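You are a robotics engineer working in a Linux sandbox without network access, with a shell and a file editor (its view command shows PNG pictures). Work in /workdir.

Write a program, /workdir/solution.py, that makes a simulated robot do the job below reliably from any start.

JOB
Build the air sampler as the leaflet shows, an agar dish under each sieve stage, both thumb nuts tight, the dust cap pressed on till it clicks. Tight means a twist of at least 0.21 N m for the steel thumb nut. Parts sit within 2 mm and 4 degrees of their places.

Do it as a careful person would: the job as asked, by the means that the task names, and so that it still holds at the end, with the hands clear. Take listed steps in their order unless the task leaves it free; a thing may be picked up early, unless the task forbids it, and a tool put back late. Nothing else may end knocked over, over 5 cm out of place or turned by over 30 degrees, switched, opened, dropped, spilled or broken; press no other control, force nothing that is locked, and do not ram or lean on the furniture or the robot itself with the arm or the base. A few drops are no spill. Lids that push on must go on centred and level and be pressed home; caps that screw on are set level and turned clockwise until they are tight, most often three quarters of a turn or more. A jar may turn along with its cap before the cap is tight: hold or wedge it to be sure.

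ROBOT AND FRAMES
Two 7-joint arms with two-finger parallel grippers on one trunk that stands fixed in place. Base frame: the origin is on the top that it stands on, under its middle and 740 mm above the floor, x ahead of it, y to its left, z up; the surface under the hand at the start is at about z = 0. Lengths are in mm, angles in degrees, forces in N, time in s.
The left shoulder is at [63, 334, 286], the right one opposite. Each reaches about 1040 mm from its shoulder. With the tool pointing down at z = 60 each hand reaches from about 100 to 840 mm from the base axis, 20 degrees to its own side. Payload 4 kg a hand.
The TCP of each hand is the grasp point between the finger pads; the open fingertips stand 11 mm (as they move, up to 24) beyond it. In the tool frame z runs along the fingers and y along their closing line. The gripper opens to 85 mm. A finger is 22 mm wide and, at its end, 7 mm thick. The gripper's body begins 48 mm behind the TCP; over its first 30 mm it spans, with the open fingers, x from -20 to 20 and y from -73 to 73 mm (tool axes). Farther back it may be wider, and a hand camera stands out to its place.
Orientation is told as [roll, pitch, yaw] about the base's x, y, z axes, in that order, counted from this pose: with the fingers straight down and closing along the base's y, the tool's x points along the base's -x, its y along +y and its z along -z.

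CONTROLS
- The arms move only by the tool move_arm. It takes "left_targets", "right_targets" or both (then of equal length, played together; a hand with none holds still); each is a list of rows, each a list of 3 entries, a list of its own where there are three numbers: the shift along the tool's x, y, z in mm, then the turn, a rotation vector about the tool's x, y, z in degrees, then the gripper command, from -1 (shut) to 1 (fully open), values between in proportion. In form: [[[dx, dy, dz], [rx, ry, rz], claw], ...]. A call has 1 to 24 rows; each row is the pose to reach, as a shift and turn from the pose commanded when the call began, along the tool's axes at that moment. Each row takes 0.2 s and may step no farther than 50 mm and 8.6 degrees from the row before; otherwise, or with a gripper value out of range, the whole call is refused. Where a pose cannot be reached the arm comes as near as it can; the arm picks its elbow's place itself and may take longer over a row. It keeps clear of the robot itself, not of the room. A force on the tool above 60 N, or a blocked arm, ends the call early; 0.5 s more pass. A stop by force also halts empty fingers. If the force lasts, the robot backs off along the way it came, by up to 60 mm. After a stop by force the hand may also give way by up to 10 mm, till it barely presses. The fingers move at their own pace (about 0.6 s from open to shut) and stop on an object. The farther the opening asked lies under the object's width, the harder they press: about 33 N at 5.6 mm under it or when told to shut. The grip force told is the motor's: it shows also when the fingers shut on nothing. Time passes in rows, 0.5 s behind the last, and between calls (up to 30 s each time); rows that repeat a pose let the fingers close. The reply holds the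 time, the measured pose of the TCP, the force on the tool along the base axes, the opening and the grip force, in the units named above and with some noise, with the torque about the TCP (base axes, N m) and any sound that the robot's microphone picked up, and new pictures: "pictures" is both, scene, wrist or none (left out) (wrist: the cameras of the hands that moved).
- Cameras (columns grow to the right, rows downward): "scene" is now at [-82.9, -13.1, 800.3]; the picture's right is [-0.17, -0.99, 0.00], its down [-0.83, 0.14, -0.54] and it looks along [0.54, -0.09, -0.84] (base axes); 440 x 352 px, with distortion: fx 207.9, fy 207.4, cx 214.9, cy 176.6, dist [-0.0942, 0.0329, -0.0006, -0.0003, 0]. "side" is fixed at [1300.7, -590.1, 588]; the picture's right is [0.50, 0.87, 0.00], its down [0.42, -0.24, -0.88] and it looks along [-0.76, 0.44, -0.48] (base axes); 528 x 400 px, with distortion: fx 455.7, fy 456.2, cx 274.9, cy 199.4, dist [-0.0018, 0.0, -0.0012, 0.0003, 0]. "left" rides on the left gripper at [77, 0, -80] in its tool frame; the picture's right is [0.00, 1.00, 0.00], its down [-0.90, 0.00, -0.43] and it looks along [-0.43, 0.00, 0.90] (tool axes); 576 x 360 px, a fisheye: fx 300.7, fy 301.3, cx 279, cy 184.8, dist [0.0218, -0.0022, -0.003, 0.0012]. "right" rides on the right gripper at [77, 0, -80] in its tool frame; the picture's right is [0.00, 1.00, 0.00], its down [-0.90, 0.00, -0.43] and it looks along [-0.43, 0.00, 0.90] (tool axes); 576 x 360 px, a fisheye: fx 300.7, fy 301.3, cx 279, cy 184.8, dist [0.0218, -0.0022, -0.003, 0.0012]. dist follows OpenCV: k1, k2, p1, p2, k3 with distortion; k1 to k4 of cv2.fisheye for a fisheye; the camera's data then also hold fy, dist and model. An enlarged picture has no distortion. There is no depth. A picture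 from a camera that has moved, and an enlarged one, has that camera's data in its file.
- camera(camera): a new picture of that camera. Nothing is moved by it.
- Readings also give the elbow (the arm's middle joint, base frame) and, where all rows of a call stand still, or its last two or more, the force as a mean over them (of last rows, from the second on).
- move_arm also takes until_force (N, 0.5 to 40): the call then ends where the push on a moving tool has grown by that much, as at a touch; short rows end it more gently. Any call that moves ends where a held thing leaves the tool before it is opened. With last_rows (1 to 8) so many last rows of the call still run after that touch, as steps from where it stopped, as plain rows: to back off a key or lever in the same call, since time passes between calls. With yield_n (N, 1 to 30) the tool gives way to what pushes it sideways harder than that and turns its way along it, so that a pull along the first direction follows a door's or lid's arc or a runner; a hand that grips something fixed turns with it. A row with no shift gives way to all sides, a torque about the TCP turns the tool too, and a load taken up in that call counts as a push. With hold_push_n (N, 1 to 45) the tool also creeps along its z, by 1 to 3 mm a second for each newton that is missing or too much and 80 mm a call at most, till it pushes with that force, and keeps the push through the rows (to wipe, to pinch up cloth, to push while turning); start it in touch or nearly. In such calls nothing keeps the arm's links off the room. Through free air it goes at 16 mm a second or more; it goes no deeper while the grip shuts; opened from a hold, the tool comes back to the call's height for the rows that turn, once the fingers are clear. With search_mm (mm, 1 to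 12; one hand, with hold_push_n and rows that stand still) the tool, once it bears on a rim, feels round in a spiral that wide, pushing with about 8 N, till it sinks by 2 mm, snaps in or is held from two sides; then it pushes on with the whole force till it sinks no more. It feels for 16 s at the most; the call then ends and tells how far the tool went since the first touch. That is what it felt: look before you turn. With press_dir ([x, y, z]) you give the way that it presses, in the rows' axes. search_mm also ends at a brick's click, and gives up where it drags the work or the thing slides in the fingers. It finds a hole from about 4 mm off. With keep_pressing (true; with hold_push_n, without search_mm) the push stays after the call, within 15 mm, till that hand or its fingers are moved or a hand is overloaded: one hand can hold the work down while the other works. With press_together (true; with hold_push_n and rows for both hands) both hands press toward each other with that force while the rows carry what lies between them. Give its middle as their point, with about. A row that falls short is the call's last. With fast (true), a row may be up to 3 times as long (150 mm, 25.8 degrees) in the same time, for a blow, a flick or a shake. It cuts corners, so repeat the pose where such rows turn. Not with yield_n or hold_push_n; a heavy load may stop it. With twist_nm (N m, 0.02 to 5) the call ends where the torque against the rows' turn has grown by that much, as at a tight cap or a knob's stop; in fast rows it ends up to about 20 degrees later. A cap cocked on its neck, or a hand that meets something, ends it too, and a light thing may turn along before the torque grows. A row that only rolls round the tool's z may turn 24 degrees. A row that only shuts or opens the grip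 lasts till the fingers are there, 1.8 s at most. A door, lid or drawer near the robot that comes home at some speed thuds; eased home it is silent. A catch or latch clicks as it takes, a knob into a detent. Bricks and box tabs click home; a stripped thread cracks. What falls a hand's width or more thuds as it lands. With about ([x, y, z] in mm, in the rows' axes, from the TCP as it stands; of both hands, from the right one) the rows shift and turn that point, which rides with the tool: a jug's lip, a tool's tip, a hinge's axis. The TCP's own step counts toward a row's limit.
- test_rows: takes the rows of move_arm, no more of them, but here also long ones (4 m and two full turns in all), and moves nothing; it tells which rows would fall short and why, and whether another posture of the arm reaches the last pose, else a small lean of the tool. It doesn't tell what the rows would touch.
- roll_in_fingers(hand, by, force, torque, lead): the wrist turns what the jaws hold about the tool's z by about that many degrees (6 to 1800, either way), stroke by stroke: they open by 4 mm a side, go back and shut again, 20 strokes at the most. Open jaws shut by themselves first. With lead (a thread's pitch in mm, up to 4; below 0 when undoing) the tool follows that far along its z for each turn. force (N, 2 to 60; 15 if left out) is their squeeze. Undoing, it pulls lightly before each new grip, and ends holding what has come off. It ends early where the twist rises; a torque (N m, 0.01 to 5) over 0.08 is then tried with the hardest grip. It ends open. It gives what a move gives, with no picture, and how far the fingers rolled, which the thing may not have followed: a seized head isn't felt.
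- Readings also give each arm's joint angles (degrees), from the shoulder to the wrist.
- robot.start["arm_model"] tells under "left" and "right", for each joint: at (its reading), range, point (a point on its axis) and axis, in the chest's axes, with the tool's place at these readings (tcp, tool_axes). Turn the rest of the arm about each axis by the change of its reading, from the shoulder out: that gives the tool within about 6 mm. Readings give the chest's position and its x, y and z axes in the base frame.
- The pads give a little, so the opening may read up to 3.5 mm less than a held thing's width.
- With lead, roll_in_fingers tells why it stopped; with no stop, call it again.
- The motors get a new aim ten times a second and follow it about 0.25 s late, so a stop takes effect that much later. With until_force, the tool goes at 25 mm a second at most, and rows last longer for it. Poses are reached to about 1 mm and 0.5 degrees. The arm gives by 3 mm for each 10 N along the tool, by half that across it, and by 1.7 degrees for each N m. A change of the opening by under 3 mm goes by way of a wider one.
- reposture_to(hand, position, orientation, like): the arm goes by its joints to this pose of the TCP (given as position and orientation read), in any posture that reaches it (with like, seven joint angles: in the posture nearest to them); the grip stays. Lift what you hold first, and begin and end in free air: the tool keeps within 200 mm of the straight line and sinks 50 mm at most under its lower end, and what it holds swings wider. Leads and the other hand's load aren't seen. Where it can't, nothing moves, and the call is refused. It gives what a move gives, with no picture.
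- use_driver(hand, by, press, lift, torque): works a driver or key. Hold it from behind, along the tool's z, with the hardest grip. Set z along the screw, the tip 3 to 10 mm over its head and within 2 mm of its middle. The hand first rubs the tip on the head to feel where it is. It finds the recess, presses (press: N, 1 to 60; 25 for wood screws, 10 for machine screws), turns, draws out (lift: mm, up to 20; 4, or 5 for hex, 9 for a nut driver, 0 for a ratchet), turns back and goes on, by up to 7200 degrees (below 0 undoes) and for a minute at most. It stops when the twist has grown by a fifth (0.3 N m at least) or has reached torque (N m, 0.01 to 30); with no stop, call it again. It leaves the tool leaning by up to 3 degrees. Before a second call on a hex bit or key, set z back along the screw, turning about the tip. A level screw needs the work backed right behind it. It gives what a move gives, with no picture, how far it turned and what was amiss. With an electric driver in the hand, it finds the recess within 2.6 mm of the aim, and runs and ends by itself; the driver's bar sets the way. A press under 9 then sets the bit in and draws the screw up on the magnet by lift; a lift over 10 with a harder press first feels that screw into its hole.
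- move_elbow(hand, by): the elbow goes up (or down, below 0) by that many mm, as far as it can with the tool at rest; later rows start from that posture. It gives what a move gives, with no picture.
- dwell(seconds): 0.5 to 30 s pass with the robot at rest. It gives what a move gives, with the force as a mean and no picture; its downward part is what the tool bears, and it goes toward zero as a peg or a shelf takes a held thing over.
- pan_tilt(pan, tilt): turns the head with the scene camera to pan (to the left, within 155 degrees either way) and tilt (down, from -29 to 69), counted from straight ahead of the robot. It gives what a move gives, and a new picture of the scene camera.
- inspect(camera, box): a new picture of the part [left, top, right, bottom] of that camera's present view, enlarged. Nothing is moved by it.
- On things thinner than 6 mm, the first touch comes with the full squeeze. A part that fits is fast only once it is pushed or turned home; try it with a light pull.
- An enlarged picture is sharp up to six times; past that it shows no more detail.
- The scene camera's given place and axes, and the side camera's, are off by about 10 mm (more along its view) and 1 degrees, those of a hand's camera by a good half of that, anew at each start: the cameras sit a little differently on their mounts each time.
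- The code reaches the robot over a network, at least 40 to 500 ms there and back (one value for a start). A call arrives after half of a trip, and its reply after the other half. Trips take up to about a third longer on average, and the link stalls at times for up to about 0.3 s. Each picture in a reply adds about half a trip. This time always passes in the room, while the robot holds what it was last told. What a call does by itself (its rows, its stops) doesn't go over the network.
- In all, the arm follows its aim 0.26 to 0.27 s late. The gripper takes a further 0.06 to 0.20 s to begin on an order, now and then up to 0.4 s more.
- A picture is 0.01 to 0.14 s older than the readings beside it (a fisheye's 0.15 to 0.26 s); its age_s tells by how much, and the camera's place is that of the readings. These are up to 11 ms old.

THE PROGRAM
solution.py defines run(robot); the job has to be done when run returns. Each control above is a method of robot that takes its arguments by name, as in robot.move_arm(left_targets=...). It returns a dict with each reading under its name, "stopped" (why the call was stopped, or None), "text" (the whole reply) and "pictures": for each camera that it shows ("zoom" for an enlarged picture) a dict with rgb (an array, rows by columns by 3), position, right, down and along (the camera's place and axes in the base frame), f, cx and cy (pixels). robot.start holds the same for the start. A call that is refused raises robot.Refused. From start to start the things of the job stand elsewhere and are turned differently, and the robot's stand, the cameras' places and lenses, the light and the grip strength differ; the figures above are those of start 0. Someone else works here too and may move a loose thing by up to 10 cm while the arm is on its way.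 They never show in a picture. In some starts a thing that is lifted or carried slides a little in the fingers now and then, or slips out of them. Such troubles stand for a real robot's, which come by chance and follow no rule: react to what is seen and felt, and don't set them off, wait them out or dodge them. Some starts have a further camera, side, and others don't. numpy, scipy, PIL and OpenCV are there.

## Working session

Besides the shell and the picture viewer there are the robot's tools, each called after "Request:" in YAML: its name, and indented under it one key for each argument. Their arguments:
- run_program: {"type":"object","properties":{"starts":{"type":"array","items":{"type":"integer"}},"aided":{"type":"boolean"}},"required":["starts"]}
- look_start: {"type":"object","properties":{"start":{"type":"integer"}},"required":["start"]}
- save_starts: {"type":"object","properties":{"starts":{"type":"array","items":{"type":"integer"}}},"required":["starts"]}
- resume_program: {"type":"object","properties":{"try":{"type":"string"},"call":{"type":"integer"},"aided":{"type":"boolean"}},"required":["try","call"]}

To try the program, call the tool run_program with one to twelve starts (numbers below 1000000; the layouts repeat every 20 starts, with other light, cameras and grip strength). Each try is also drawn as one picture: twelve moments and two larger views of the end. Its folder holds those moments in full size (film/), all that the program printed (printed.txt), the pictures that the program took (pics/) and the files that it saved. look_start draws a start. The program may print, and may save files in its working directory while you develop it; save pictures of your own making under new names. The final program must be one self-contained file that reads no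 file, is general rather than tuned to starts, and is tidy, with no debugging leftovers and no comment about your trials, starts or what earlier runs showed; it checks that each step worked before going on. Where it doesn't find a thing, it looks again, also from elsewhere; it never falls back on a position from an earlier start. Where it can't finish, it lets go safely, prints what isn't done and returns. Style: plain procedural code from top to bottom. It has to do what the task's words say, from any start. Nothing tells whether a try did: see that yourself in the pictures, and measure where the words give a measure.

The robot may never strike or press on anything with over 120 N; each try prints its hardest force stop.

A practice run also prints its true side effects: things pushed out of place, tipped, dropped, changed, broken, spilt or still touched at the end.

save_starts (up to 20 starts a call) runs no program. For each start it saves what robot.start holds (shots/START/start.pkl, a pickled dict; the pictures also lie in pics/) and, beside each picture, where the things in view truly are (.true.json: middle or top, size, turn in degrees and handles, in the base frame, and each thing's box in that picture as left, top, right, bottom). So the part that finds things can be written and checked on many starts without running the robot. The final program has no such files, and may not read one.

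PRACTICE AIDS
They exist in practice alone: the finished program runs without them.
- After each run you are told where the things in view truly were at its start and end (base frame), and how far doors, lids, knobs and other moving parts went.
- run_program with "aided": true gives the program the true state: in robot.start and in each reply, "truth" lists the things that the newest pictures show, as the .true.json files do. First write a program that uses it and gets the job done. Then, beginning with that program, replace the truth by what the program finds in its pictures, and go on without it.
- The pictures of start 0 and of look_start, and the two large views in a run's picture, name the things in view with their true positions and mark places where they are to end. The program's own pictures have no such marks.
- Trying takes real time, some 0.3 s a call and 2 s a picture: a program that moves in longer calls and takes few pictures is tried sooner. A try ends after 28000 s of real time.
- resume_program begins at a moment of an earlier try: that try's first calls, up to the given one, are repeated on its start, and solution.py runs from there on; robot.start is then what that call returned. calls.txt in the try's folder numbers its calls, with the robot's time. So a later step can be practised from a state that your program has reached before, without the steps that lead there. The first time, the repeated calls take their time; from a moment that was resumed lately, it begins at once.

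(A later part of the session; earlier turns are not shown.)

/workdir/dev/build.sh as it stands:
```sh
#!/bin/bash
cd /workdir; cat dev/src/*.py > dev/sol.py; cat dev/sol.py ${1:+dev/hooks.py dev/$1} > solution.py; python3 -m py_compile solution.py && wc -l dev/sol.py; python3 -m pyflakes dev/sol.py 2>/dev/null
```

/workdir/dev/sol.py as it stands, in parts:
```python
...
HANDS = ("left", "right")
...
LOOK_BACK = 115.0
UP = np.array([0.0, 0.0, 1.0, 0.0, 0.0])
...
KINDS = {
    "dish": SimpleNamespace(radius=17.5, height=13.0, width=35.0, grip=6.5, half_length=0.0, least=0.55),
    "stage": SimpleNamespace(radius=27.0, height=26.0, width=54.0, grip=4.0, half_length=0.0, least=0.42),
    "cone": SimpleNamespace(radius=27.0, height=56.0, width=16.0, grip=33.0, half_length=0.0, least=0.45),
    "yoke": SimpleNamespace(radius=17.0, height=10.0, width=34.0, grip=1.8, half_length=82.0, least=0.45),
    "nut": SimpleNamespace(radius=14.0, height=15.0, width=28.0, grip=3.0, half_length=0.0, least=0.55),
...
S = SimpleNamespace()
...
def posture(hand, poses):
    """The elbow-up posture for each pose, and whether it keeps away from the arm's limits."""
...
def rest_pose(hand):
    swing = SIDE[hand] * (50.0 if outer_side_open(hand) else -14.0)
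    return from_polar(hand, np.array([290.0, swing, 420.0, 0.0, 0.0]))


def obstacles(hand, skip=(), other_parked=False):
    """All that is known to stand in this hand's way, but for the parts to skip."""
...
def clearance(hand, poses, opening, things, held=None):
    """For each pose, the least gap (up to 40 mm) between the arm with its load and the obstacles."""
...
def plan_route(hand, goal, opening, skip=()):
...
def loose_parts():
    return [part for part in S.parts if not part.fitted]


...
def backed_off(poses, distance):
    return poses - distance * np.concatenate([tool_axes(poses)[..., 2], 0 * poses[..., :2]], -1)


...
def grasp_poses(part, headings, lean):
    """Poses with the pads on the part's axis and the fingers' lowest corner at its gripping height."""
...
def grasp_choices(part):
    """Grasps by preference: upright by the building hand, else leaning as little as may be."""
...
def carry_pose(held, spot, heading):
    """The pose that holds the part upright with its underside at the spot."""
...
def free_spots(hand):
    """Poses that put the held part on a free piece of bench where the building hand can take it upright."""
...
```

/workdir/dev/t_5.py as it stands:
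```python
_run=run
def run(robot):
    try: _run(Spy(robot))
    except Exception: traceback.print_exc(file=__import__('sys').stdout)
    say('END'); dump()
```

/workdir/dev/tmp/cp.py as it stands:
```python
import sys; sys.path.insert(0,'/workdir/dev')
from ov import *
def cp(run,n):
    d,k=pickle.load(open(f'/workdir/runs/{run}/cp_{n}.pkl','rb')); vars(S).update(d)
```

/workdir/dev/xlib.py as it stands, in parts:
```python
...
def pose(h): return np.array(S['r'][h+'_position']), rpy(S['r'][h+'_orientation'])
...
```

View /workdir/runs/018_start53/film.png

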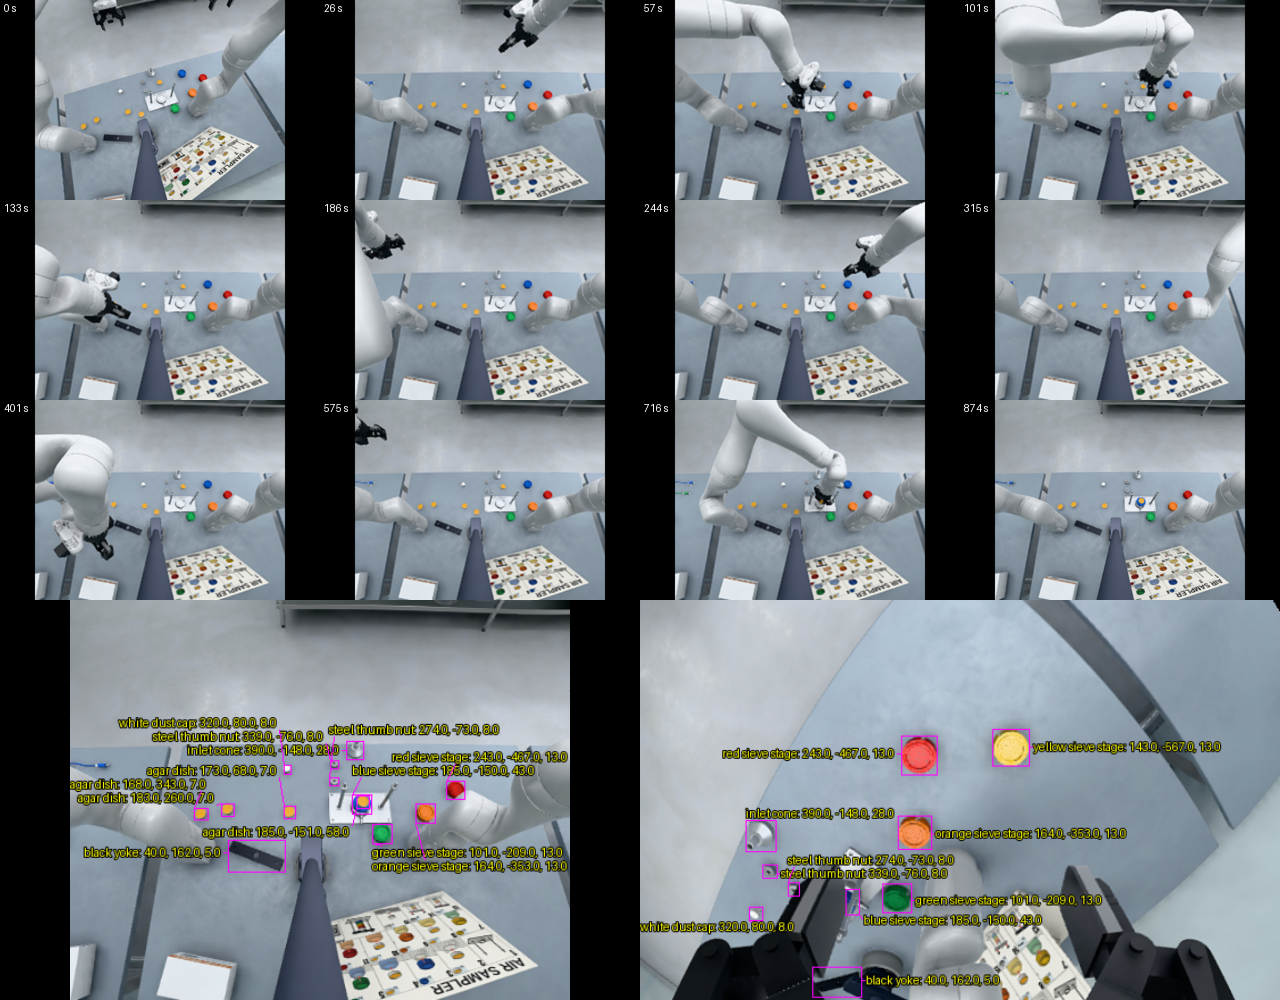

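```bash
cd /workdir/dev; ./build.sh t_5.py; cd tmp; cat > q8.py <<'E'
from cp import *
def show(run,n,name):
    cp(run,n); print(run,S.builder,S.base[:4],{h:S.aim[h].round() for h in HANDS},[(p.name,*p.place[:2].round()) for p in loose_parts()])
    for part in [p for p in loose_parts() if p.name==name]:
        print(part.name,part.place[:2])
        for i,g in zip(range(9),grasp_choices(part)):
            keep=dict(S.aim); other=[h for h in HANDS if h!=g.hand][0]; S.aim[other]=rest_pose(other)
            t=time.time(); goal=backed_off(g.pose,LOOK_BACK); path=plan_route(g.hand,goal,85.); 
            print(' ',g.hand,g.pose.round(),g.opening,round(g.merit),'gap85',clearance(g.hand,goal[None],85.,obstacles(g.hand)).round(),'route',None if path is None else len(path),round(time.time()-t,1)); S.aim=keep
show('018_start53',230,'green'); show('018_start58',322,'nut')
cp('018_start58',334); print(S.aim,S.held['right'].origin,S.bench); print(list(zip(range(5),free_spots('right'))))
E
python3 q8.py | sed -E 's/np.float64//g; s/array//g; s/ +/ /g' | cut -c1-700
```

```text
1679 dev/sol.py
018_start53 left [ 185.43 -149.65 -0. 90.11] {'left': ([ 184., -150., 119., -50., 0.]), 'right': ([ 248., -552., 421., -50., 0.])} [('dish', (182.0), (259.0)), ('yoke', (40.0), (162.0)), ('nut', (-183.0), (-35.0)), ('cap', (321.0), (80.0)), ('dish', (170.0), (344.0)), ('red', (243.0), (-466.0)), ('orange', (165.0), (-353.0)), ('blue', (-106.0), (30.0)), ('blue', (-406.0), (-322.0)), ('blue', (-106.0), (-29.0)), ('nut', (339.0), (-75.0)), ('nut', (275.0), (-73.0)), ('cone', (390.0), (-147.0)), ('green', (101.0), (-208.0)), ('dish', (173.0), (68.0))]
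green [ 100.71 -207.75]
018_start58 left [185.54 -49.95 0.02 90.05] {'left': ([185., -48., 228., 270., -0.]), 'right': ([ 246., -553., 418., -50., -0.])} [('nut', (120.0), (-4.0)), ('cap', (366.0), (159.0)), ('nut', (5.0), (192.0))]
nut [119.75 -4.25]
nut [ 5.36 191.59]
 right [ 5. 192. 28. 140. 8.] 44.0 31 gap85 [13.] route 38 0.6
 right [ 5. 192. 28. 130. 8.] 44.0 25 gap85 [15.] route 37 0.6
 right [ 5. 192. 28. 150. 8.] 44.0 24 gap85 [8.] route 49 1.1
 right [ 5. 192. 28. 320. -8.] 44.0 26 gap85 [13.] route 32 0.5
 right [ 5. 192. 28. 310. -8.] 44.0 22 gap85 [21.] route 33 0.7
 right [ 5. 192. 28. 330. -8.] 44.0 21 gap85 [8.] route None 1.9
 left [ 4. 190. 29. 220. -24.] 44.0 40 gap85 [26.] route None 1.4
 left [ 4. 191. 29. 210. -24.] 44.0 39 gap85 [35.] route None 1.4
 left [ 6. 190. 29. 290. -24.] 44.0 29 gap85 [24.] route 12 0.2
{'left': ([244. , 553. , 418.6, 50.3, -0.4]), 'right': ([ 6.5 , 192.2 , 58.3 , 139.83, 8.3 ])} [-3.69 0. 27.86] [(0.0, 0.0), ([188.1, -46.5]), ([-114., -84.]), ([119.75, -4.25]), ([ 5.56, 191.5 ]), ([242.09, 87.28]), ([ 78.97, -150.16]), ([306.44, 209.62]), ([321.84, 72.78]), ([125.86, 135.09]), ([272. , -92.16]), ([365.44, 159.78]), ([323.75, 72.78]), ([392.62, -39.59]), ([168.69, 390.03]), ([357.28, 361.03]), ([172.41, 390.94]), ([ 78.97, -150.72]), ([ 233.03, -277.59]), ([ 362.72, -337.41]), ([242.19, 86.72]), ([ 353.66, -233.19]), ([392.62, -41.06]), ([243.25, 87.28]), ([365.25, 159.28]), ([323.75, 72.78]), ([ 353.22, -233.91]), ([ 362.72, -337.41]), ([242.89, 87.41]), ([350.39, 49.91]),
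[(0, (([325., 0., 0.]), (51.23448009554123))), (1, (([350., 25., 0.]), (50.75456533110219))), (2, (([375., 50., 0.]), (50.34305575857516))), (3, (([350., 0., 0.]), (48.69138598645128))), (4, (([375., 25., 0.]), (48.416588191771346)))]
```

```bash
cd /workdir/dev/tmp; cat > q9.py <<'E'
from cp import *
def why(hand,part,lean,extra=16):
    kind=KINDS[part.kind]; things=obstacles(hand,[part],True); R=[]
    for pose in grasp_poses(part,np.arange(0.,360,10),lean):
        way=np.array([backed_off(pose,d) for d in (0,20,45,LOOK_BACK)]+[pose+45*UP]); arm=posture(hand,way)
        if not arm.good.all(): continue
        g=clearance(hand,way,kind.width+extra,things); R.append((g.min(),pose,way[g.argmin()],g.argmin()))
    R.sort(key=lambda r:-r[0])
    for g,pose,w,k in R[:2]:
        each=[clearance(hand,w[None],kind.width+extra,t[None])[0] for t in things]; o=np.argsort(each)[:2]
        print(hand,lean,'head',pose[3],'gap',round(g,1),'at',k,[(things[i][[0,1,5,6,7]].round().tolist(),round(each[i])) for i in o])
cp('018_start53',230); part=[p for p in loose_parts() if p.name=='green'][0]
for lean in (0,8,-8,16,-16,24): why('left',part,lean,8)
for lean in (-16,-24,-32,24,40): why('right',part,lean,8)
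cp('018_start58',322); part=[p for p in loose_parts() if p.name=='nut'][0]
for lean in (0,8,-8,16,-16,24): why('left',part,lean,8)
for lean in (0,8,-8,16,-16): why('right',part,lean,8)
cp('018_start58',334); S.aim['left']=rest_pose('left')
for spot,h in list(zip(range(1),free_spots('right'))):
    goal=carry_pose(S.held['right'],h[0]+16*UP[:3],h[1]); print(goal,clearance('right',np.array([S.aim['right'],goal]),28,obstacles('right'),S.held['right']),posture('right',np.array([S.aim['right']+z*UP for z in (0,40,80,120,160,200)])).passable, plan_route('right',goal,28) is None)
E
python3 q9.py | sed -E 's/np.float(64|32)//g; s/array//g; s/ +/ /g' | cut -c1-220
```

```text
left 0 head 30.0 gap 1.8 at 0 [([186.0, -215.0, 8.0, -50.0, 166.0], 2), ([185.0, -150.0, 0.0, -50.0, 11.0], 3)]
left 0 head 40.0 gap 0.8 at 0 [([185.0, -150.0, 0.0, -50.0, 11.0], 1), ([60.0, -330.0, 75.0, 200.0, 345.0], 6)]
left 8 head 180.0 gap 0.9 at 3 [([60.0, -330.0, 75.0, 200.0, 345.0], 1), ([57.0, -326.0, 65.0, 305.0, 435.0], 8)]
left 8 head 320.0 gap -1.2 at 2 [([60.0, -330.0, 75.0, 200.0, 345.0], -1), ([60.0, -330.0, 65.0, 221.0, 351.0], 9)]
left -8 head 40.0 gap 0.7 at 0 [([185.0, -150.0, 0.0, -50.0, 11.0], 1), ([186.0, -215.0, 8.0, -50.0, 166.0], 7)]
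left -8 head 50.0 gap 0.7 at 0 [([185.0, -150.0, 0.0, -50.0, 11.0], 1), ([186.0, -215.0, 8.0, -50.0, 166.0], 14)]
left 16 head 290.0 gap -1.6 at 4 [([60.0, -330.0, 75.0, 200.0, 345.0], -2), ([60.0, -330.0, 65.0, 221.0, 351.0], 8)]
left 16 head 320.0 gap -2.4 at 3 [([-56.0, 0.0, 28.0, 400.0, 500.0], -2), ([60.0, -330.0, 75.0, 200.0, 345.0], 10)]
left -16 head 130.0 gap 0.8 at 0 [([185.0, -150.0, 0.0, -50.0, 11.0], 1), ([185.0, -150.0, 27.0, -50.0, 56.0], 12)]
left -16 head 60.0 gap 0.0 at 0 [([185.0, -150.0, 0.0, -50.0, 11.0], 0), ([186.0, -215.0, 8.0, -50.0, 166.0], 1)]
left 24 head 240.0 gap 0.1 at 0 [([185.0, -150.0, 0.0, -50.0, 11.0], 0), ([186.0, -215.0, 8.0, -50.0, 166.0], 1)]
left 24 head 260.0 gap 0.0 at 0 [([185.0, -150.0, 0.0, -50.0, 11.0], 0), ([186.0, -215.0, 8.0, -50.0, 166.0], 12)]
right -32 head 80.0 gap 0.0 at 0 [([185.0, -150.0, 0.0, -50.0, 11.0], 0), ([185.0, -85.0, 8.0, -50.0, 166.0], 8)]
right -32 head 90.0 gap 0.0 at 0 [([185.0, -150.0, 0.0, -50.0, 11.0], 0), ([185.0, -150.0, 27.0, -50.0, 56.0], 4)]
left 0 head 10.0 gap 0.0 at 0 [([186.0, -50.0, 0.0, -50.0, 176.0], 0), ([186.0, -50.0, 0.0, -50.0, 11.0], 0)]
left 0 head 20.0 gap 0.0 at 0 [([186.0, -50.0, 0.0, -50.0, 176.0], 0), ([186.0, -50.0, 0.0, -50.0, 11.0], 0)]
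left 8 head 280.0 gap -2.9 at 0 [([185.0, 15.0, 8.0, -50.0, 166.0], -3), ([-27.0, 0.0, 0.0, -50.0, 102.0], 0)]
left 8 head 10.0 gap -3.2 at 0 [([-27.0, 0.0, 0.0, -50.0, 102.0], -3), ([185.0, 15.0, 8.0, -50.0, 166.0], -2)]
left -8 head 130.0 gap 0.0 at 0 [([-27.0, 0.0, 0.0, -50.0, 102.0], 0), ([186.0, -50.0, 0.0, -50.0, 11.0], 0)]
left -8 head 140.0 gap 0.0 at 0 [([-27.0, 0.0, 0.0, -50.0, 102.0], 0), ([186.0, -50.0, 0.0, -50.0, 11.0], 0)]
left 16 head 260.0 gap -5.6 at 0 [([186.0, -50.0, 0.0, -50.0, 176.0], -6), ([185.0, 15.0, 8.0, -50.0, 166.0], -5)]
left 16 head 300.0 gap -6.8 at 0 [([185.0, -49.0, 27.0, -50.0, 140.0], -7), ([186.0, -50.0, 27.0, -50.0, 155.0], -6)]
left -16 head 120.0 gap -3.7 at 0 [([-27.0, 0.0, 0.0, -50.0, 102.0], -4), ([186.0, -50.0, 0.0, -50.0, 11.0], 0)]
left -16 head 80.0 gap -5.6 at 0 [([186.0, -50.0, 0.0, -50.0, 176.0], -6), ([185.0, 15.0, 8.0, -50.0, 166.0], -5)]
left 24 head 30.0 gap -39.1 at 3 [([-56.0, 0.0, 28.0, 400.0, 500.0], -39), ([-68.0, 0.0, 28.0, 500.0, 600.0], -27)]
left 24 head 170.0 gap -41.0 at 0 [([186.0, -50.0, 0.0, -50.0, 176.0], -41), ([186.0, -50.0, 27.0, -50.0, 155.0], -31)]
right 0 head 10.0 gap 0.0 at 0 [([186.0, -50.0, 0.0, -50.0, 176.0], 0), ([186.0, -50.0, 0.0, -50.0, 11.0], 0)]
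right 0 head 20.0 gap 0.0 at 0 [([186.0, -50.0, 0.0, -50.0, 176.0], 0), ([186.0, -50.0, 0.0, -50.0, 11.0], 0)]
right 8 head 10.0 gap -3.2 at 0 [([-27.0, 0.0, 0.0, -50.0, 102.0], -3), ([185.0, 15.0, 8.0, -50.0, 166.0], -2)]
right 8 head 0.0 gap -3.4 at 0 [([-27.0, 0.0, 0.0, -50.0, 102.0], -3), ([185.0, 15.0, 8.0, -50.0, 166.0], -3)]
right -8 head 120.0 gap 0.0 at 0 [([-27.0, 0.0, 0.0, -50.0, 102.0], 0), ([186.0, -50.0, 0.0, -50.0, 11.0], 0)]
right -8 head 130.0 gap 0.0 at 0 [([-27.0, 0.0, 0.0, -50.0, 102.0], 0), ([186.0, -50.0, 0.0, -50.0, 11.0], 0)]
right 16 head 300.0 gap -6.8 at 0 [([185.0, -49.0, 27.0, -50.0, 140.0], -7), ([186.0, -50.0, 27.0, -50.0, 155.0], -6)]
right 16 head 10.0 gap -15.5 at 3 [([-42.0, 0.0, 28.0, 300.0, 400.0], -16), ([-56.0, 0.0, 28.0, 400.0, 500.0], -12)]
right -16 head 110.0 gap 0.0 at 0 [([-27.0, 0.0, 0.0, -50.0, 102.0], 0), ([186.0, -50.0, 0.0, -50.0, 11.0], 0)]
right -16 head 120.0 gap -3.7 at 0 [([-27.0, 0.0, 0.0, -50.0, 102.0], -4), ([186.0, -50.0, 0.0, -50.0, 11.0], 0)]
[324.77 -0.29 44.1 51.23 8.3 ] [18.96 40. ] [ True True True True True True] True
```

```bash
cd /workdir/dev; ls; ls src; wc -l src/*.py; cat build.sh; cat tmp/edit.py
```

```text
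__pycache__
build.sh
e_det.py
e_leaf.py
ev.sh
fake.py
grip.py
hooks.py
lm.py
m_left.png
m_right.png
m_scene.png
m_side.png
meas.py
meas2.py
meas3.py
meas4.py
mm.py
mont.py
ov.py
rect.py
sh.sh
sol.py
src
t_1.py
t_2.py
t_3.py
t_4.py
t_5.py
t_6.py
t_7.py
t_survey.py
tmp
top.py
tr.py
x004.npy
x004b.npy
xlib.py
10_head.py
20_geom.py
30_move.py
40_see.py
50_stock.py
60_handle.py
70_build.py
90_run.py
   89 src/10_head.py
  224 src/20_geom.py
  253 src/30_move.py
  376 src/40_see.py
  270 src/50_stock.py
  187 src/60_handle.py
  222 src/70_build.py
   58 src/90_run.py
 1679 total
#!/bin/bash
cd /workdir; cat dev/src/*.py > dev/sol.py; cat dev/sol.py ${1:+dev/hooks.py dev/$1} > solution.py; python3 -m py_compile solution.py && wc -l dev/sol.py; python3 -m pyflakes dev/sol.py 2>/dev/null
def sub(f,a,b,n=1):
    f='/workdir/dev/src/'+f; s=open(f).read(); assert s.count(a)>=1,(f,a); open(f,'w').write(s.replace(a,b,n))
```

```bash
cd /workdir/dev; cat src/10_head.py src/20_geom.py
```

```text
"""Builds the air sampler: dishes and sieve stages, inlet cone, yoke, thumb nuts, dust cap.

Lengths are in mm and angles in degrees. A pose of a hand is [x, y, z, heading, lean]: the TCP,
the compass direction of the hand's camera, and how far the fingers lean out in that direction.
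A place of a thing is [x, y, z, yaw, tip_x, tip_y]: the middle of its underside, its turn about
the vertical, and how far it is tipped about the base's x and y.
"""
from types import SimpleNamespace

import cv2
import numpy as np
from scipy.optimize import least_squares
from scipy.spatial import Delaunay
from scipy.spatial.transform import Rotation

HANDS = ("left", "right")
SIDE = {"left": 1, "right": -1}
SHOULDER = {"left": np.array([60.0, 330.0, 286.0]), "right": np.array([60.0, -330.0, 286.0])}
UPPER_ARM, FOREARM, WRIST_TO_TCP = 420.8, 314.3, 309.4
TOOL_DOWN = np.diag([-1.0, 1.0, -1.0])
CAMERA_IN_TOOL = np.array([77.0, 0.0, -80.0])
CAMERA_PITCH = 25.5
LOOK_BACK = 115.0
UP = np.array([0.0, 0.0, 1.0, 0.0, 0.0])
ALONG_X, ALONG_Y, ALONG_Z, ABOUT_Z = np.eye(6)[:4]

# The steps of the leaflet, from the base upward.
COLOURS = ("blue", "green", "yellow", "orange", "red")
STEPS = [name for colour in COLOURS for name in ("dish", colour)] + ["cone", "yoke", "nut", "nut", "cap"]

# The sampler's base: its plate, the seat of the first stage, and the two tie rods.
PLATE_HALF, PLATE_TOP = (95.0, 50.0), 8.0
SEAT_Z, SPIGOT, STAGE_PITCH = 30.0, 5.0, 21.0
ROD_OFFSET, COLLAR_Z, NUT_Z, STUD_Z = 65.0, 165.5, 175.5, 184.0
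THREAD_PITCH, NUT_TORQUE = 1.25, 0.32

# Per kind of part: outer radius, height, width between the pads, height of the fingertips above
# its underside when it is fitted, half of its straight length, and the least support that shows it.
KINDS = {
    "dish": SimpleNamespace(radius=17.5, height=13.0, width=35.0, grip=6.5, half_length=0.0, least=0.55),
    "stage": SimpleNamespace(radius=27.0, height=26.0, width=54.0, grip=4.0, half_length=0.0, least=0.42),
    "cone": SimpleNamespace(radius=27.0, height=56.0, width=16.0, grip=33.0, half_length=0.0, least=0.45),
    "yoke": SimpleNamespace(radius=17.0, height=10.0, width=34.0, grip=1.8, half_length=82.0, least=0.45),
    "nut": SimpleNamespace(radius=14.0, height=15.0, width=28.0, grip=3.0, half_length=0.0, least=0.55),
    "cap": SimpleNamespace(radius=12.0, height=16.0, width=23.5, grip=3.0, half_length=0.0, least=0.5),
}

# Round things in section, from the axis outward: each corner's radius, height, and how clearly it shows.
PROFILES = {
    "dish": [(15.8, 10, 0), (16.4, 9.2, 1), (16.47, 12.8, 1), (17.5, 12.8, 1), (17.47, 0.4, 1)],
    "stage": [(18.06, 21, 0.5), (18.06, 25, 1), (19, 26, 1), (21.8, 26, 1), (22.8, 25, 1), (22.8, 21, 0.5),
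              (26.2, 21, 0), (26.7, 20.5, 1), (26.7, 0, 1)],
    "seat": [(18.06, 30, 0.5), (18.06, 33.9, 1), (19, 35, 1), (21.9, 35.1, 1), (22.9, 34.1, 1), (22.9, 30, 0.5),
             (27.7, 30.2, 1), (30.8, 26.8, 1), (30.8, 8, 0.5)],
    "cone": [(5.4, 40, 0), (5.4, 55, 1), (5.9, 56, 1), (7, 56, 1), (7.95, 55, 1), (8, 30, 0.5), (13.95, 30, 1),
             (26.85, 12, 1), (26.8, 0, 1)],
    "cap": [(11, 16, 1), (11.8, 14.8, 1), (11.75, 0.2, 1)],
    "nut": [(4.4, 8, 0), (4.4, 14.7, 1), (5, 14.8, 1), (12.96, 14.9, 1), (13.85, 14, 0), (13.85, 0, 0)],
}
# Oblong things as half length, half width and height, and the circles by which round ones are sought.
OBLONGS = {"yoke": (82.0, 17.0, 10.0), "base": (94.45, 49.45, 7.0)}
TOP_RINGS = {
    "dish": [(16.5, 13.0), (17.5, 13.0)],
    "stage": [(18.1, 25.0), (19.0, 26.0), (21.8, 26.0), (22.8, 25.0), (26.5, 21.0)],
    "cone": [(14.0, 30.0), (5.5, 56.0), (7.5, 56.0)],
    "nut": [(13.2, 15.0), (4.5, 15.0)],
    "cap": [(11.4, 16.0)],
}

STAGE_HUES = {"blue": 215.0, "green": 140.0, "yellow": 52.0, "orange": 27.0, "red": 2.0}
# The coloured drawings on the leaflet: colour, and place along and up its leaning sheet.
LEAFLET_SPOTS = (("blue", -33, 228), ("green", 101, 228), ("yellow", -168, 139), ("orange", -33, 140), ("red", 102, 140))
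LEAFLET_SLOPE = 63.0
BENCH_TINT = np.array([0.92, 1.0, 1.05])
FAINT_EDGE = 5.0
EDGE_ERROR = 0.2
CLEAR_SUPPORT = 0.45

S = SimpleNamespace()


class Setback(Exception):
    """A step went wrong in a way that allows another attempt."""


class Blocked(Setback):
    """No clear way was found, and nothing has moved."""


# ---------------------------------------------------------------- geometry and arm model

def wrap(angle):
    return (np.asarray(angle) + 180.0) % 360.0 - 180.0


def compass(angle):
    """Level unit vectors in the given directions."""
    angle = np.radians(angle)
    return np.stack([np.cos(angle), np.sin(angle), np.zeros_like(angle)], -1)


def bearing(vector):
    return np.degrees(np.arctan2(vector[..., 1], vector[..., 0]))


def rotation(vector):
    return cv2.Rodrigues(np.radians(np.array(vector, float)))[0]


def turn_between(axes, other):
    """The rotation vector, along the first axes, that turns them into the other."""
    return Rotation.from_matrix(axes.T @ other).as_rotvec(degrees=True)


def place_at(x, y, z=0.0, yaw=0.0):
    return np.array([x, y, z, yaw, 0.0, 0.0])


def place_axes(place):
    return rotation([place[4], place[5], 0.0]) @ rotation([0.0, 0.0, place[3]])


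def tool_axes(pose):
    """The tool's x, y and z as columns, for one pose or for many."""
    out, lean = compass(pose[..., 3]), np.radians(pose[..., 4:5])
    x = out * np.cos(lean) + UP[:3] * np.sin(lean)
    z = out * np.sin(lean) - UP[:3] * np.cos(lean)
    return np.stack([x, np.cross(z, x), z], -1)


def fingertip(opening):
    """How far the fingertips stand beyond the TCP: they swing forward as they close."""
    return np.sqrt(57.5 ** 2 - (opening / 2 - 5.5) ** 2) - 33.0


def posture(hand, poses):
    """The elbow-up posture for each pose, and whether it keeps away from the arm's limits."""
    axes = tool_axes(poses)
    x, z = axes[..., 0], axes[..., 2]
    reach = poses[..., :3] - WRIST_TO_TCP * z - SHOULDER[hand]
    radius, span = np.hypot(reach[..., 0], reach[..., 1]), np.linalg.norm(reach, axis=-1)
    bend = np.arccos(np.clip((span ** 2 - UPPER_ARM ** 2 - FOREARM ** 2) / (2 * UPPER_ARM * FOREARM), -1, 1))
    lift = np.arctan2(radius, reach[..., 2]) - np.arctan2(FOREARM * np.sin(bend), UPPER_ARM + FOREARM * np.cos(bend))
    swing = bearing(reach)
    out, across = compass(swing), compass(swing + 90)
    forearm = out * np.sin(lift + bend)[..., None] + UP[:3] * np.cos(lift + bend)[..., None]
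    under = np.cross(across, forearm)
    z_under, z_across = (z * under).sum(-1), (z * across).sum(-1)
    sign = np.where(z_under < 0, -1.0, 1.0)
    roll = np.arctan2(sign * z_across, sign * z_under)
    flex = sign * np.degrees(np.arccos(np.clip((z * forearm).sum(-1), -1, 1)))
    hinge = across * np.cos(roll)[..., None] - under * np.sin(roll)[..., None]
    twist = np.degrees(np.arctan2((x * hinge).sum(-1), (x * np.cross(z, hinge)).sum(-1)))
    in_plane = np.abs(z_across) < 0.2
    turned = np.abs(np.where(in_plane, wrap(poses[..., 3] - swing), twist))
    slack = np.min([(radius - 90) / 20, (span - 250) / 8, (731 - span) / 4, (116 - np.abs(flex)) / 8,
                    (168 - turned) / 13, (160 - np.abs(swing)) / 10,
                    np.maximum((0.28 - np.abs(z_across)) / 0.1, z_under / 0.15)], axis=0)
    mirror = -SIDE[hand]
    joints = np.stack([mirror * swing, np.degrees(lift), 0 * swing, np.degrees(bend),
                       -mirror * np.degrees(roll), flex, mirror * twist], -1)
    elbow = SHOULDER[hand] + UPPER_ARM * (out * np.sin(lift)[..., None] + UP[:3] * np.cos(lift)[..., None])
    return SimpleNamespace(good=slack > 1, passable=slack > 0, joints=joints, elbow=elbow,
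                           wrist=reach + SHOULDER[hand], span=span, turned=turned)


def to_polar(hand, pose):
    """A pose as the wrist's radius and swing about the shoulder, height, relative heading and lean."""
    reach = pose[:3] - WRIST_TO_TCP * tool_axes(pose)[:, 2] - SHOULDER[hand]
    swing = bearing(reach)
    return np.array([np.hypot(reach[0], reach[1]), swing, pose[2], wrap(pose[3] - swing), pose[4]])


def from_polar(hand, polar):
    heading, lean = polar[..., 1] + polar[..., 3], polar[..., 4]
    flat = (SHOULDER[hand] + polar[..., :1] * compass(polar[..., 1])
            + WRIST_TO_TCP * np.sin(np.radians(lean))[..., None] * compass(heading))
    return np.stack([flat[..., 0], flat[..., 1], polar[..., 2], heading, lean], -1)


# ---------------------------------------------------------------- obstacles

def lattice(low, high, step=12.0):
    """Spheres of radius 0 that fill a box."""
    ticks = [np.linspace(a, b, int(np.ceil(abs(b - a) / step)) + 1) for a, b in zip(low, high)]
    return np.stack(np.meshgrid(*ticks, [0.0]), -1).reshape(-1, 4)


def hand_spheres(opening):
    """The hand as spheres [x, y, z, radius] in the tool frame."""
    half, tip = opening / 2, fingertip(opening)
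    finger = [lattice((-11, half, tip), (11, half + 7, tip)),
              lattice((-11, half, tip - 30), (11, half + 14, tip - 6))]
    for share in np.linspace(0, 1, 5):
        z, outer = (1 - share) * (tip - 39) - share * 92, (1 - share) * (half + 31) + share * 68
        finger += [lattice((-15, outer, z), (15, outer, z), 15), lattice((-20, outer - 30, z), (20, outer - 15, z), 20)]
    finger = np.vstack(finger)
    wrist = [[0, 0, -110, 40], [0, 0, -135, 41]] + [[0, 0, z, 48] for z in np.linspace(-170, -WRIST_TO_TCP, 5)]
    return np.vstack([finger, finger * [1, -1, 1, 1], wrist,
                      lattice((-20, -22, -48), (20, 22, -48), 15),
                      lattice((-54, -15, -120), (-34, 15, -80), 20),
                      lattice((60, -14, -120), (98, 14, -80), 20),
                      lattice((36, -46, -165), (78, 46, -143), 22)])


def load_spheres(held):
    """The held part's underside as spheres in the tool frame."""
    kind = KINDS[held.part.kind]
    if kind.half_length:
        rim = lattice((-kind.half_length, -kind.radius, 0), (kind.half_length, kind.radius, 0))[:, :3]
    else:
        rim = np.vstack([kind.radius * compass(np.arange(0, 360, 22.5)), [[0, 0, 0]]])
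    return np.c_[held.origin + rim @ held.axes.T, np.zeros(len(rim))]


def column(centre, radius, top, bottom=-50.0):
    """An upright obstacle: x, y, yaw, half length, half width, rounding, bottom, top."""
    return [centre[0], centre[1], 0.0, 0.0, 0.0, radius, bottom, top]


def block(centre, yaw, half_length, half_width, top, bottom=-50.0):
    return [centre[0], centre[1], yaw, half_length, half_width, 0.0, bottom, top]


def rod_places():
    return [S.base[:3] + sign * ROD_OFFSET * compass(S.base[3]) for sign in (1, -1)]


def part_obstacles(part):
    kind, place = KINDS[part.kind], part.place
    if kind.half_length:
        return [block(place, place[3], kind.half_length, kind.radius, place[2] + kind.height)]
    if part.kind == "cone":
        return [column(place, radius, place[2] + top) for radius, top in ((27, 20), (21, 30), (8, 56))]
    return [column(place, kind.radius, place[2] + kind.height)]


def leaflet_obstacles():
    back = compass(S.leaflet[3] + 90)
    return [block(S.leaflet[:3] + back * (depth + 200) / 2, S.leaflet[3], 225, (215 - depth) / 2, 2 * depth + 30)
            for depth in range(0, 135, 15)]


def outer_side_open(hand):
    """The leaflet has its back to the wall; the arm on that side must not swing outward."""
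    return S.leaflet is not None and SIDE[hand] * compass(S.leaflet[3] + 90)[1] < 0.5


def rest_pose(hand):
    swing = SIDE[hand] * (50.0 if outer_side_open(hand) else -14.0)
    return from_polar(hand, np.array([290.0, swing, 420.0, 0.0, 0.0]))


def obstacles(hand, skip=(), other_parked=False):
    """All that is known to stand in this hand's way, but for the parts to skip."""
    found = [column((0, 0), 54, 48), block((-27, 0), 0, 95, 28, 102), column((-85, 0), 80, 900, 720)]
    found += [column((-10 - 0.13 * (z - 50), 0), 28, z + 100, z) for z in range(100, 800, 100)]
    for other in HANDS:
        found += [column(SHOULDER[other], 49, 200), column(SHOULDER[other], 75, 345, 200)]
        if not outer_side_open(other):
            found.append(block((0, SIDE[other] * 900), 0, 2000, 495, 2000))
        if other != hand:
            pose = rest_pose(other) if other_parked else S.aim[other]
            arm = posture(other, pose)
            found.append(column(pose, 100, pose[2] + 350, pose[2] - 30))
            links = np.vstack([np.linspace(SHOULDER[other], arm.elbow, 6), np.linspace(arm.elbow, arm.wrist, 5)])
            found += [column(point, 65, point[2] + 65, point[2] - 65) for point in links]
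    if S.leaflet is None:
        return np.array(found + [block((0, 0), 0, 2000, 2000, 280)])
    found += leaflet_obstacles()
    if S.base is None:
        return np.array(found + [block((0, 0), 0, 2000, 2000, STUD_Z + 20)])
    found += [block(S.base, S.base[3], *PLATE_HALF, PLATE_TOP + 3), column(S.base, 32, SEAT_Z),
              column(S.base, 23, SEAT_Z + SPIGOT), block(S.base, S.base[3], 6, 56, 24)]
    for rod in rod_places():
        found += [column(rod, 8, COLLAR_Z), column(rod, 4, STUD_Z)]
    for part in S.parts + [S.stray]:
        if part is not None and not any(part is other for other in skip):
            found += part_obstacles(part)
    return np.array(found)


def distances(points, things):
    """Signed distances of points (rows) from obstacles (columns)."""
    things = things.astype(np.float32)
    points = points.astype(np.float32)
    cos, sin = np.cos(np.radians(things[:, 2])), np.sin(np.radians(things[:, 2]))
    dx, dy, z = points[:, :1] - things[:, 0], points[:, 1:2] - things[:, 1], points[:, 2:3]
    along = np.maximum(np.abs(dx * cos + dy * sin) - things[:, 3], 0)
    across = np.maximum(np.abs(dy * cos - dx * sin) - things[:, 4], 0)
    level = np.sqrt(along ** 2 + across ** 2) - things[:, 5]
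    upright = np.maximum(z - things[:, 7], things[:, 6] - z)
    return np.maximum(level, upright)


def clearance(hand, poses, opening, things, held=None):
    """For each pose, the least gap (up to 40 mm) between the arm with its load and the obstacles."""
    spheres = hand_spheres(opening)
    if held is not None:
        spheres = np.vstack([spheres, load_spheres(held)])
    arm = posture(hand, poses)
    shares = np.linspace(0.15, 0.75, 4)[:, None]
    radii = np.r_[spheres[:, 3], np.full(len(shares), 55.0)]
    behind_fingers = np.r_[spheres[:, 2] < -45, np.ones(len(shares), bool)]
    gaps = np.empty(len(poses))
    for i, (pose, axes) in enumerate(zip(poses, tool_axes(poses))):
        points = np.vstack([pose[:3] + spheres[:, :3] @ axes.T, arm.wrist[i] + shares * (arm.elbow[i] - arm.wrist[i])])
        near = things[distances(np.vstack([pose[:3] - 70 * axes[:, 2], arm.wrist[i], points[-2]]), things).min(0) < 175]
        gap = (distances(points, near) - radii[:, None]).min() if len(near) else 40.0
        gaps[i] = min(40.0, gap, (points[:, 2] - radii)[behind_fingers].min())
    return gaps
```

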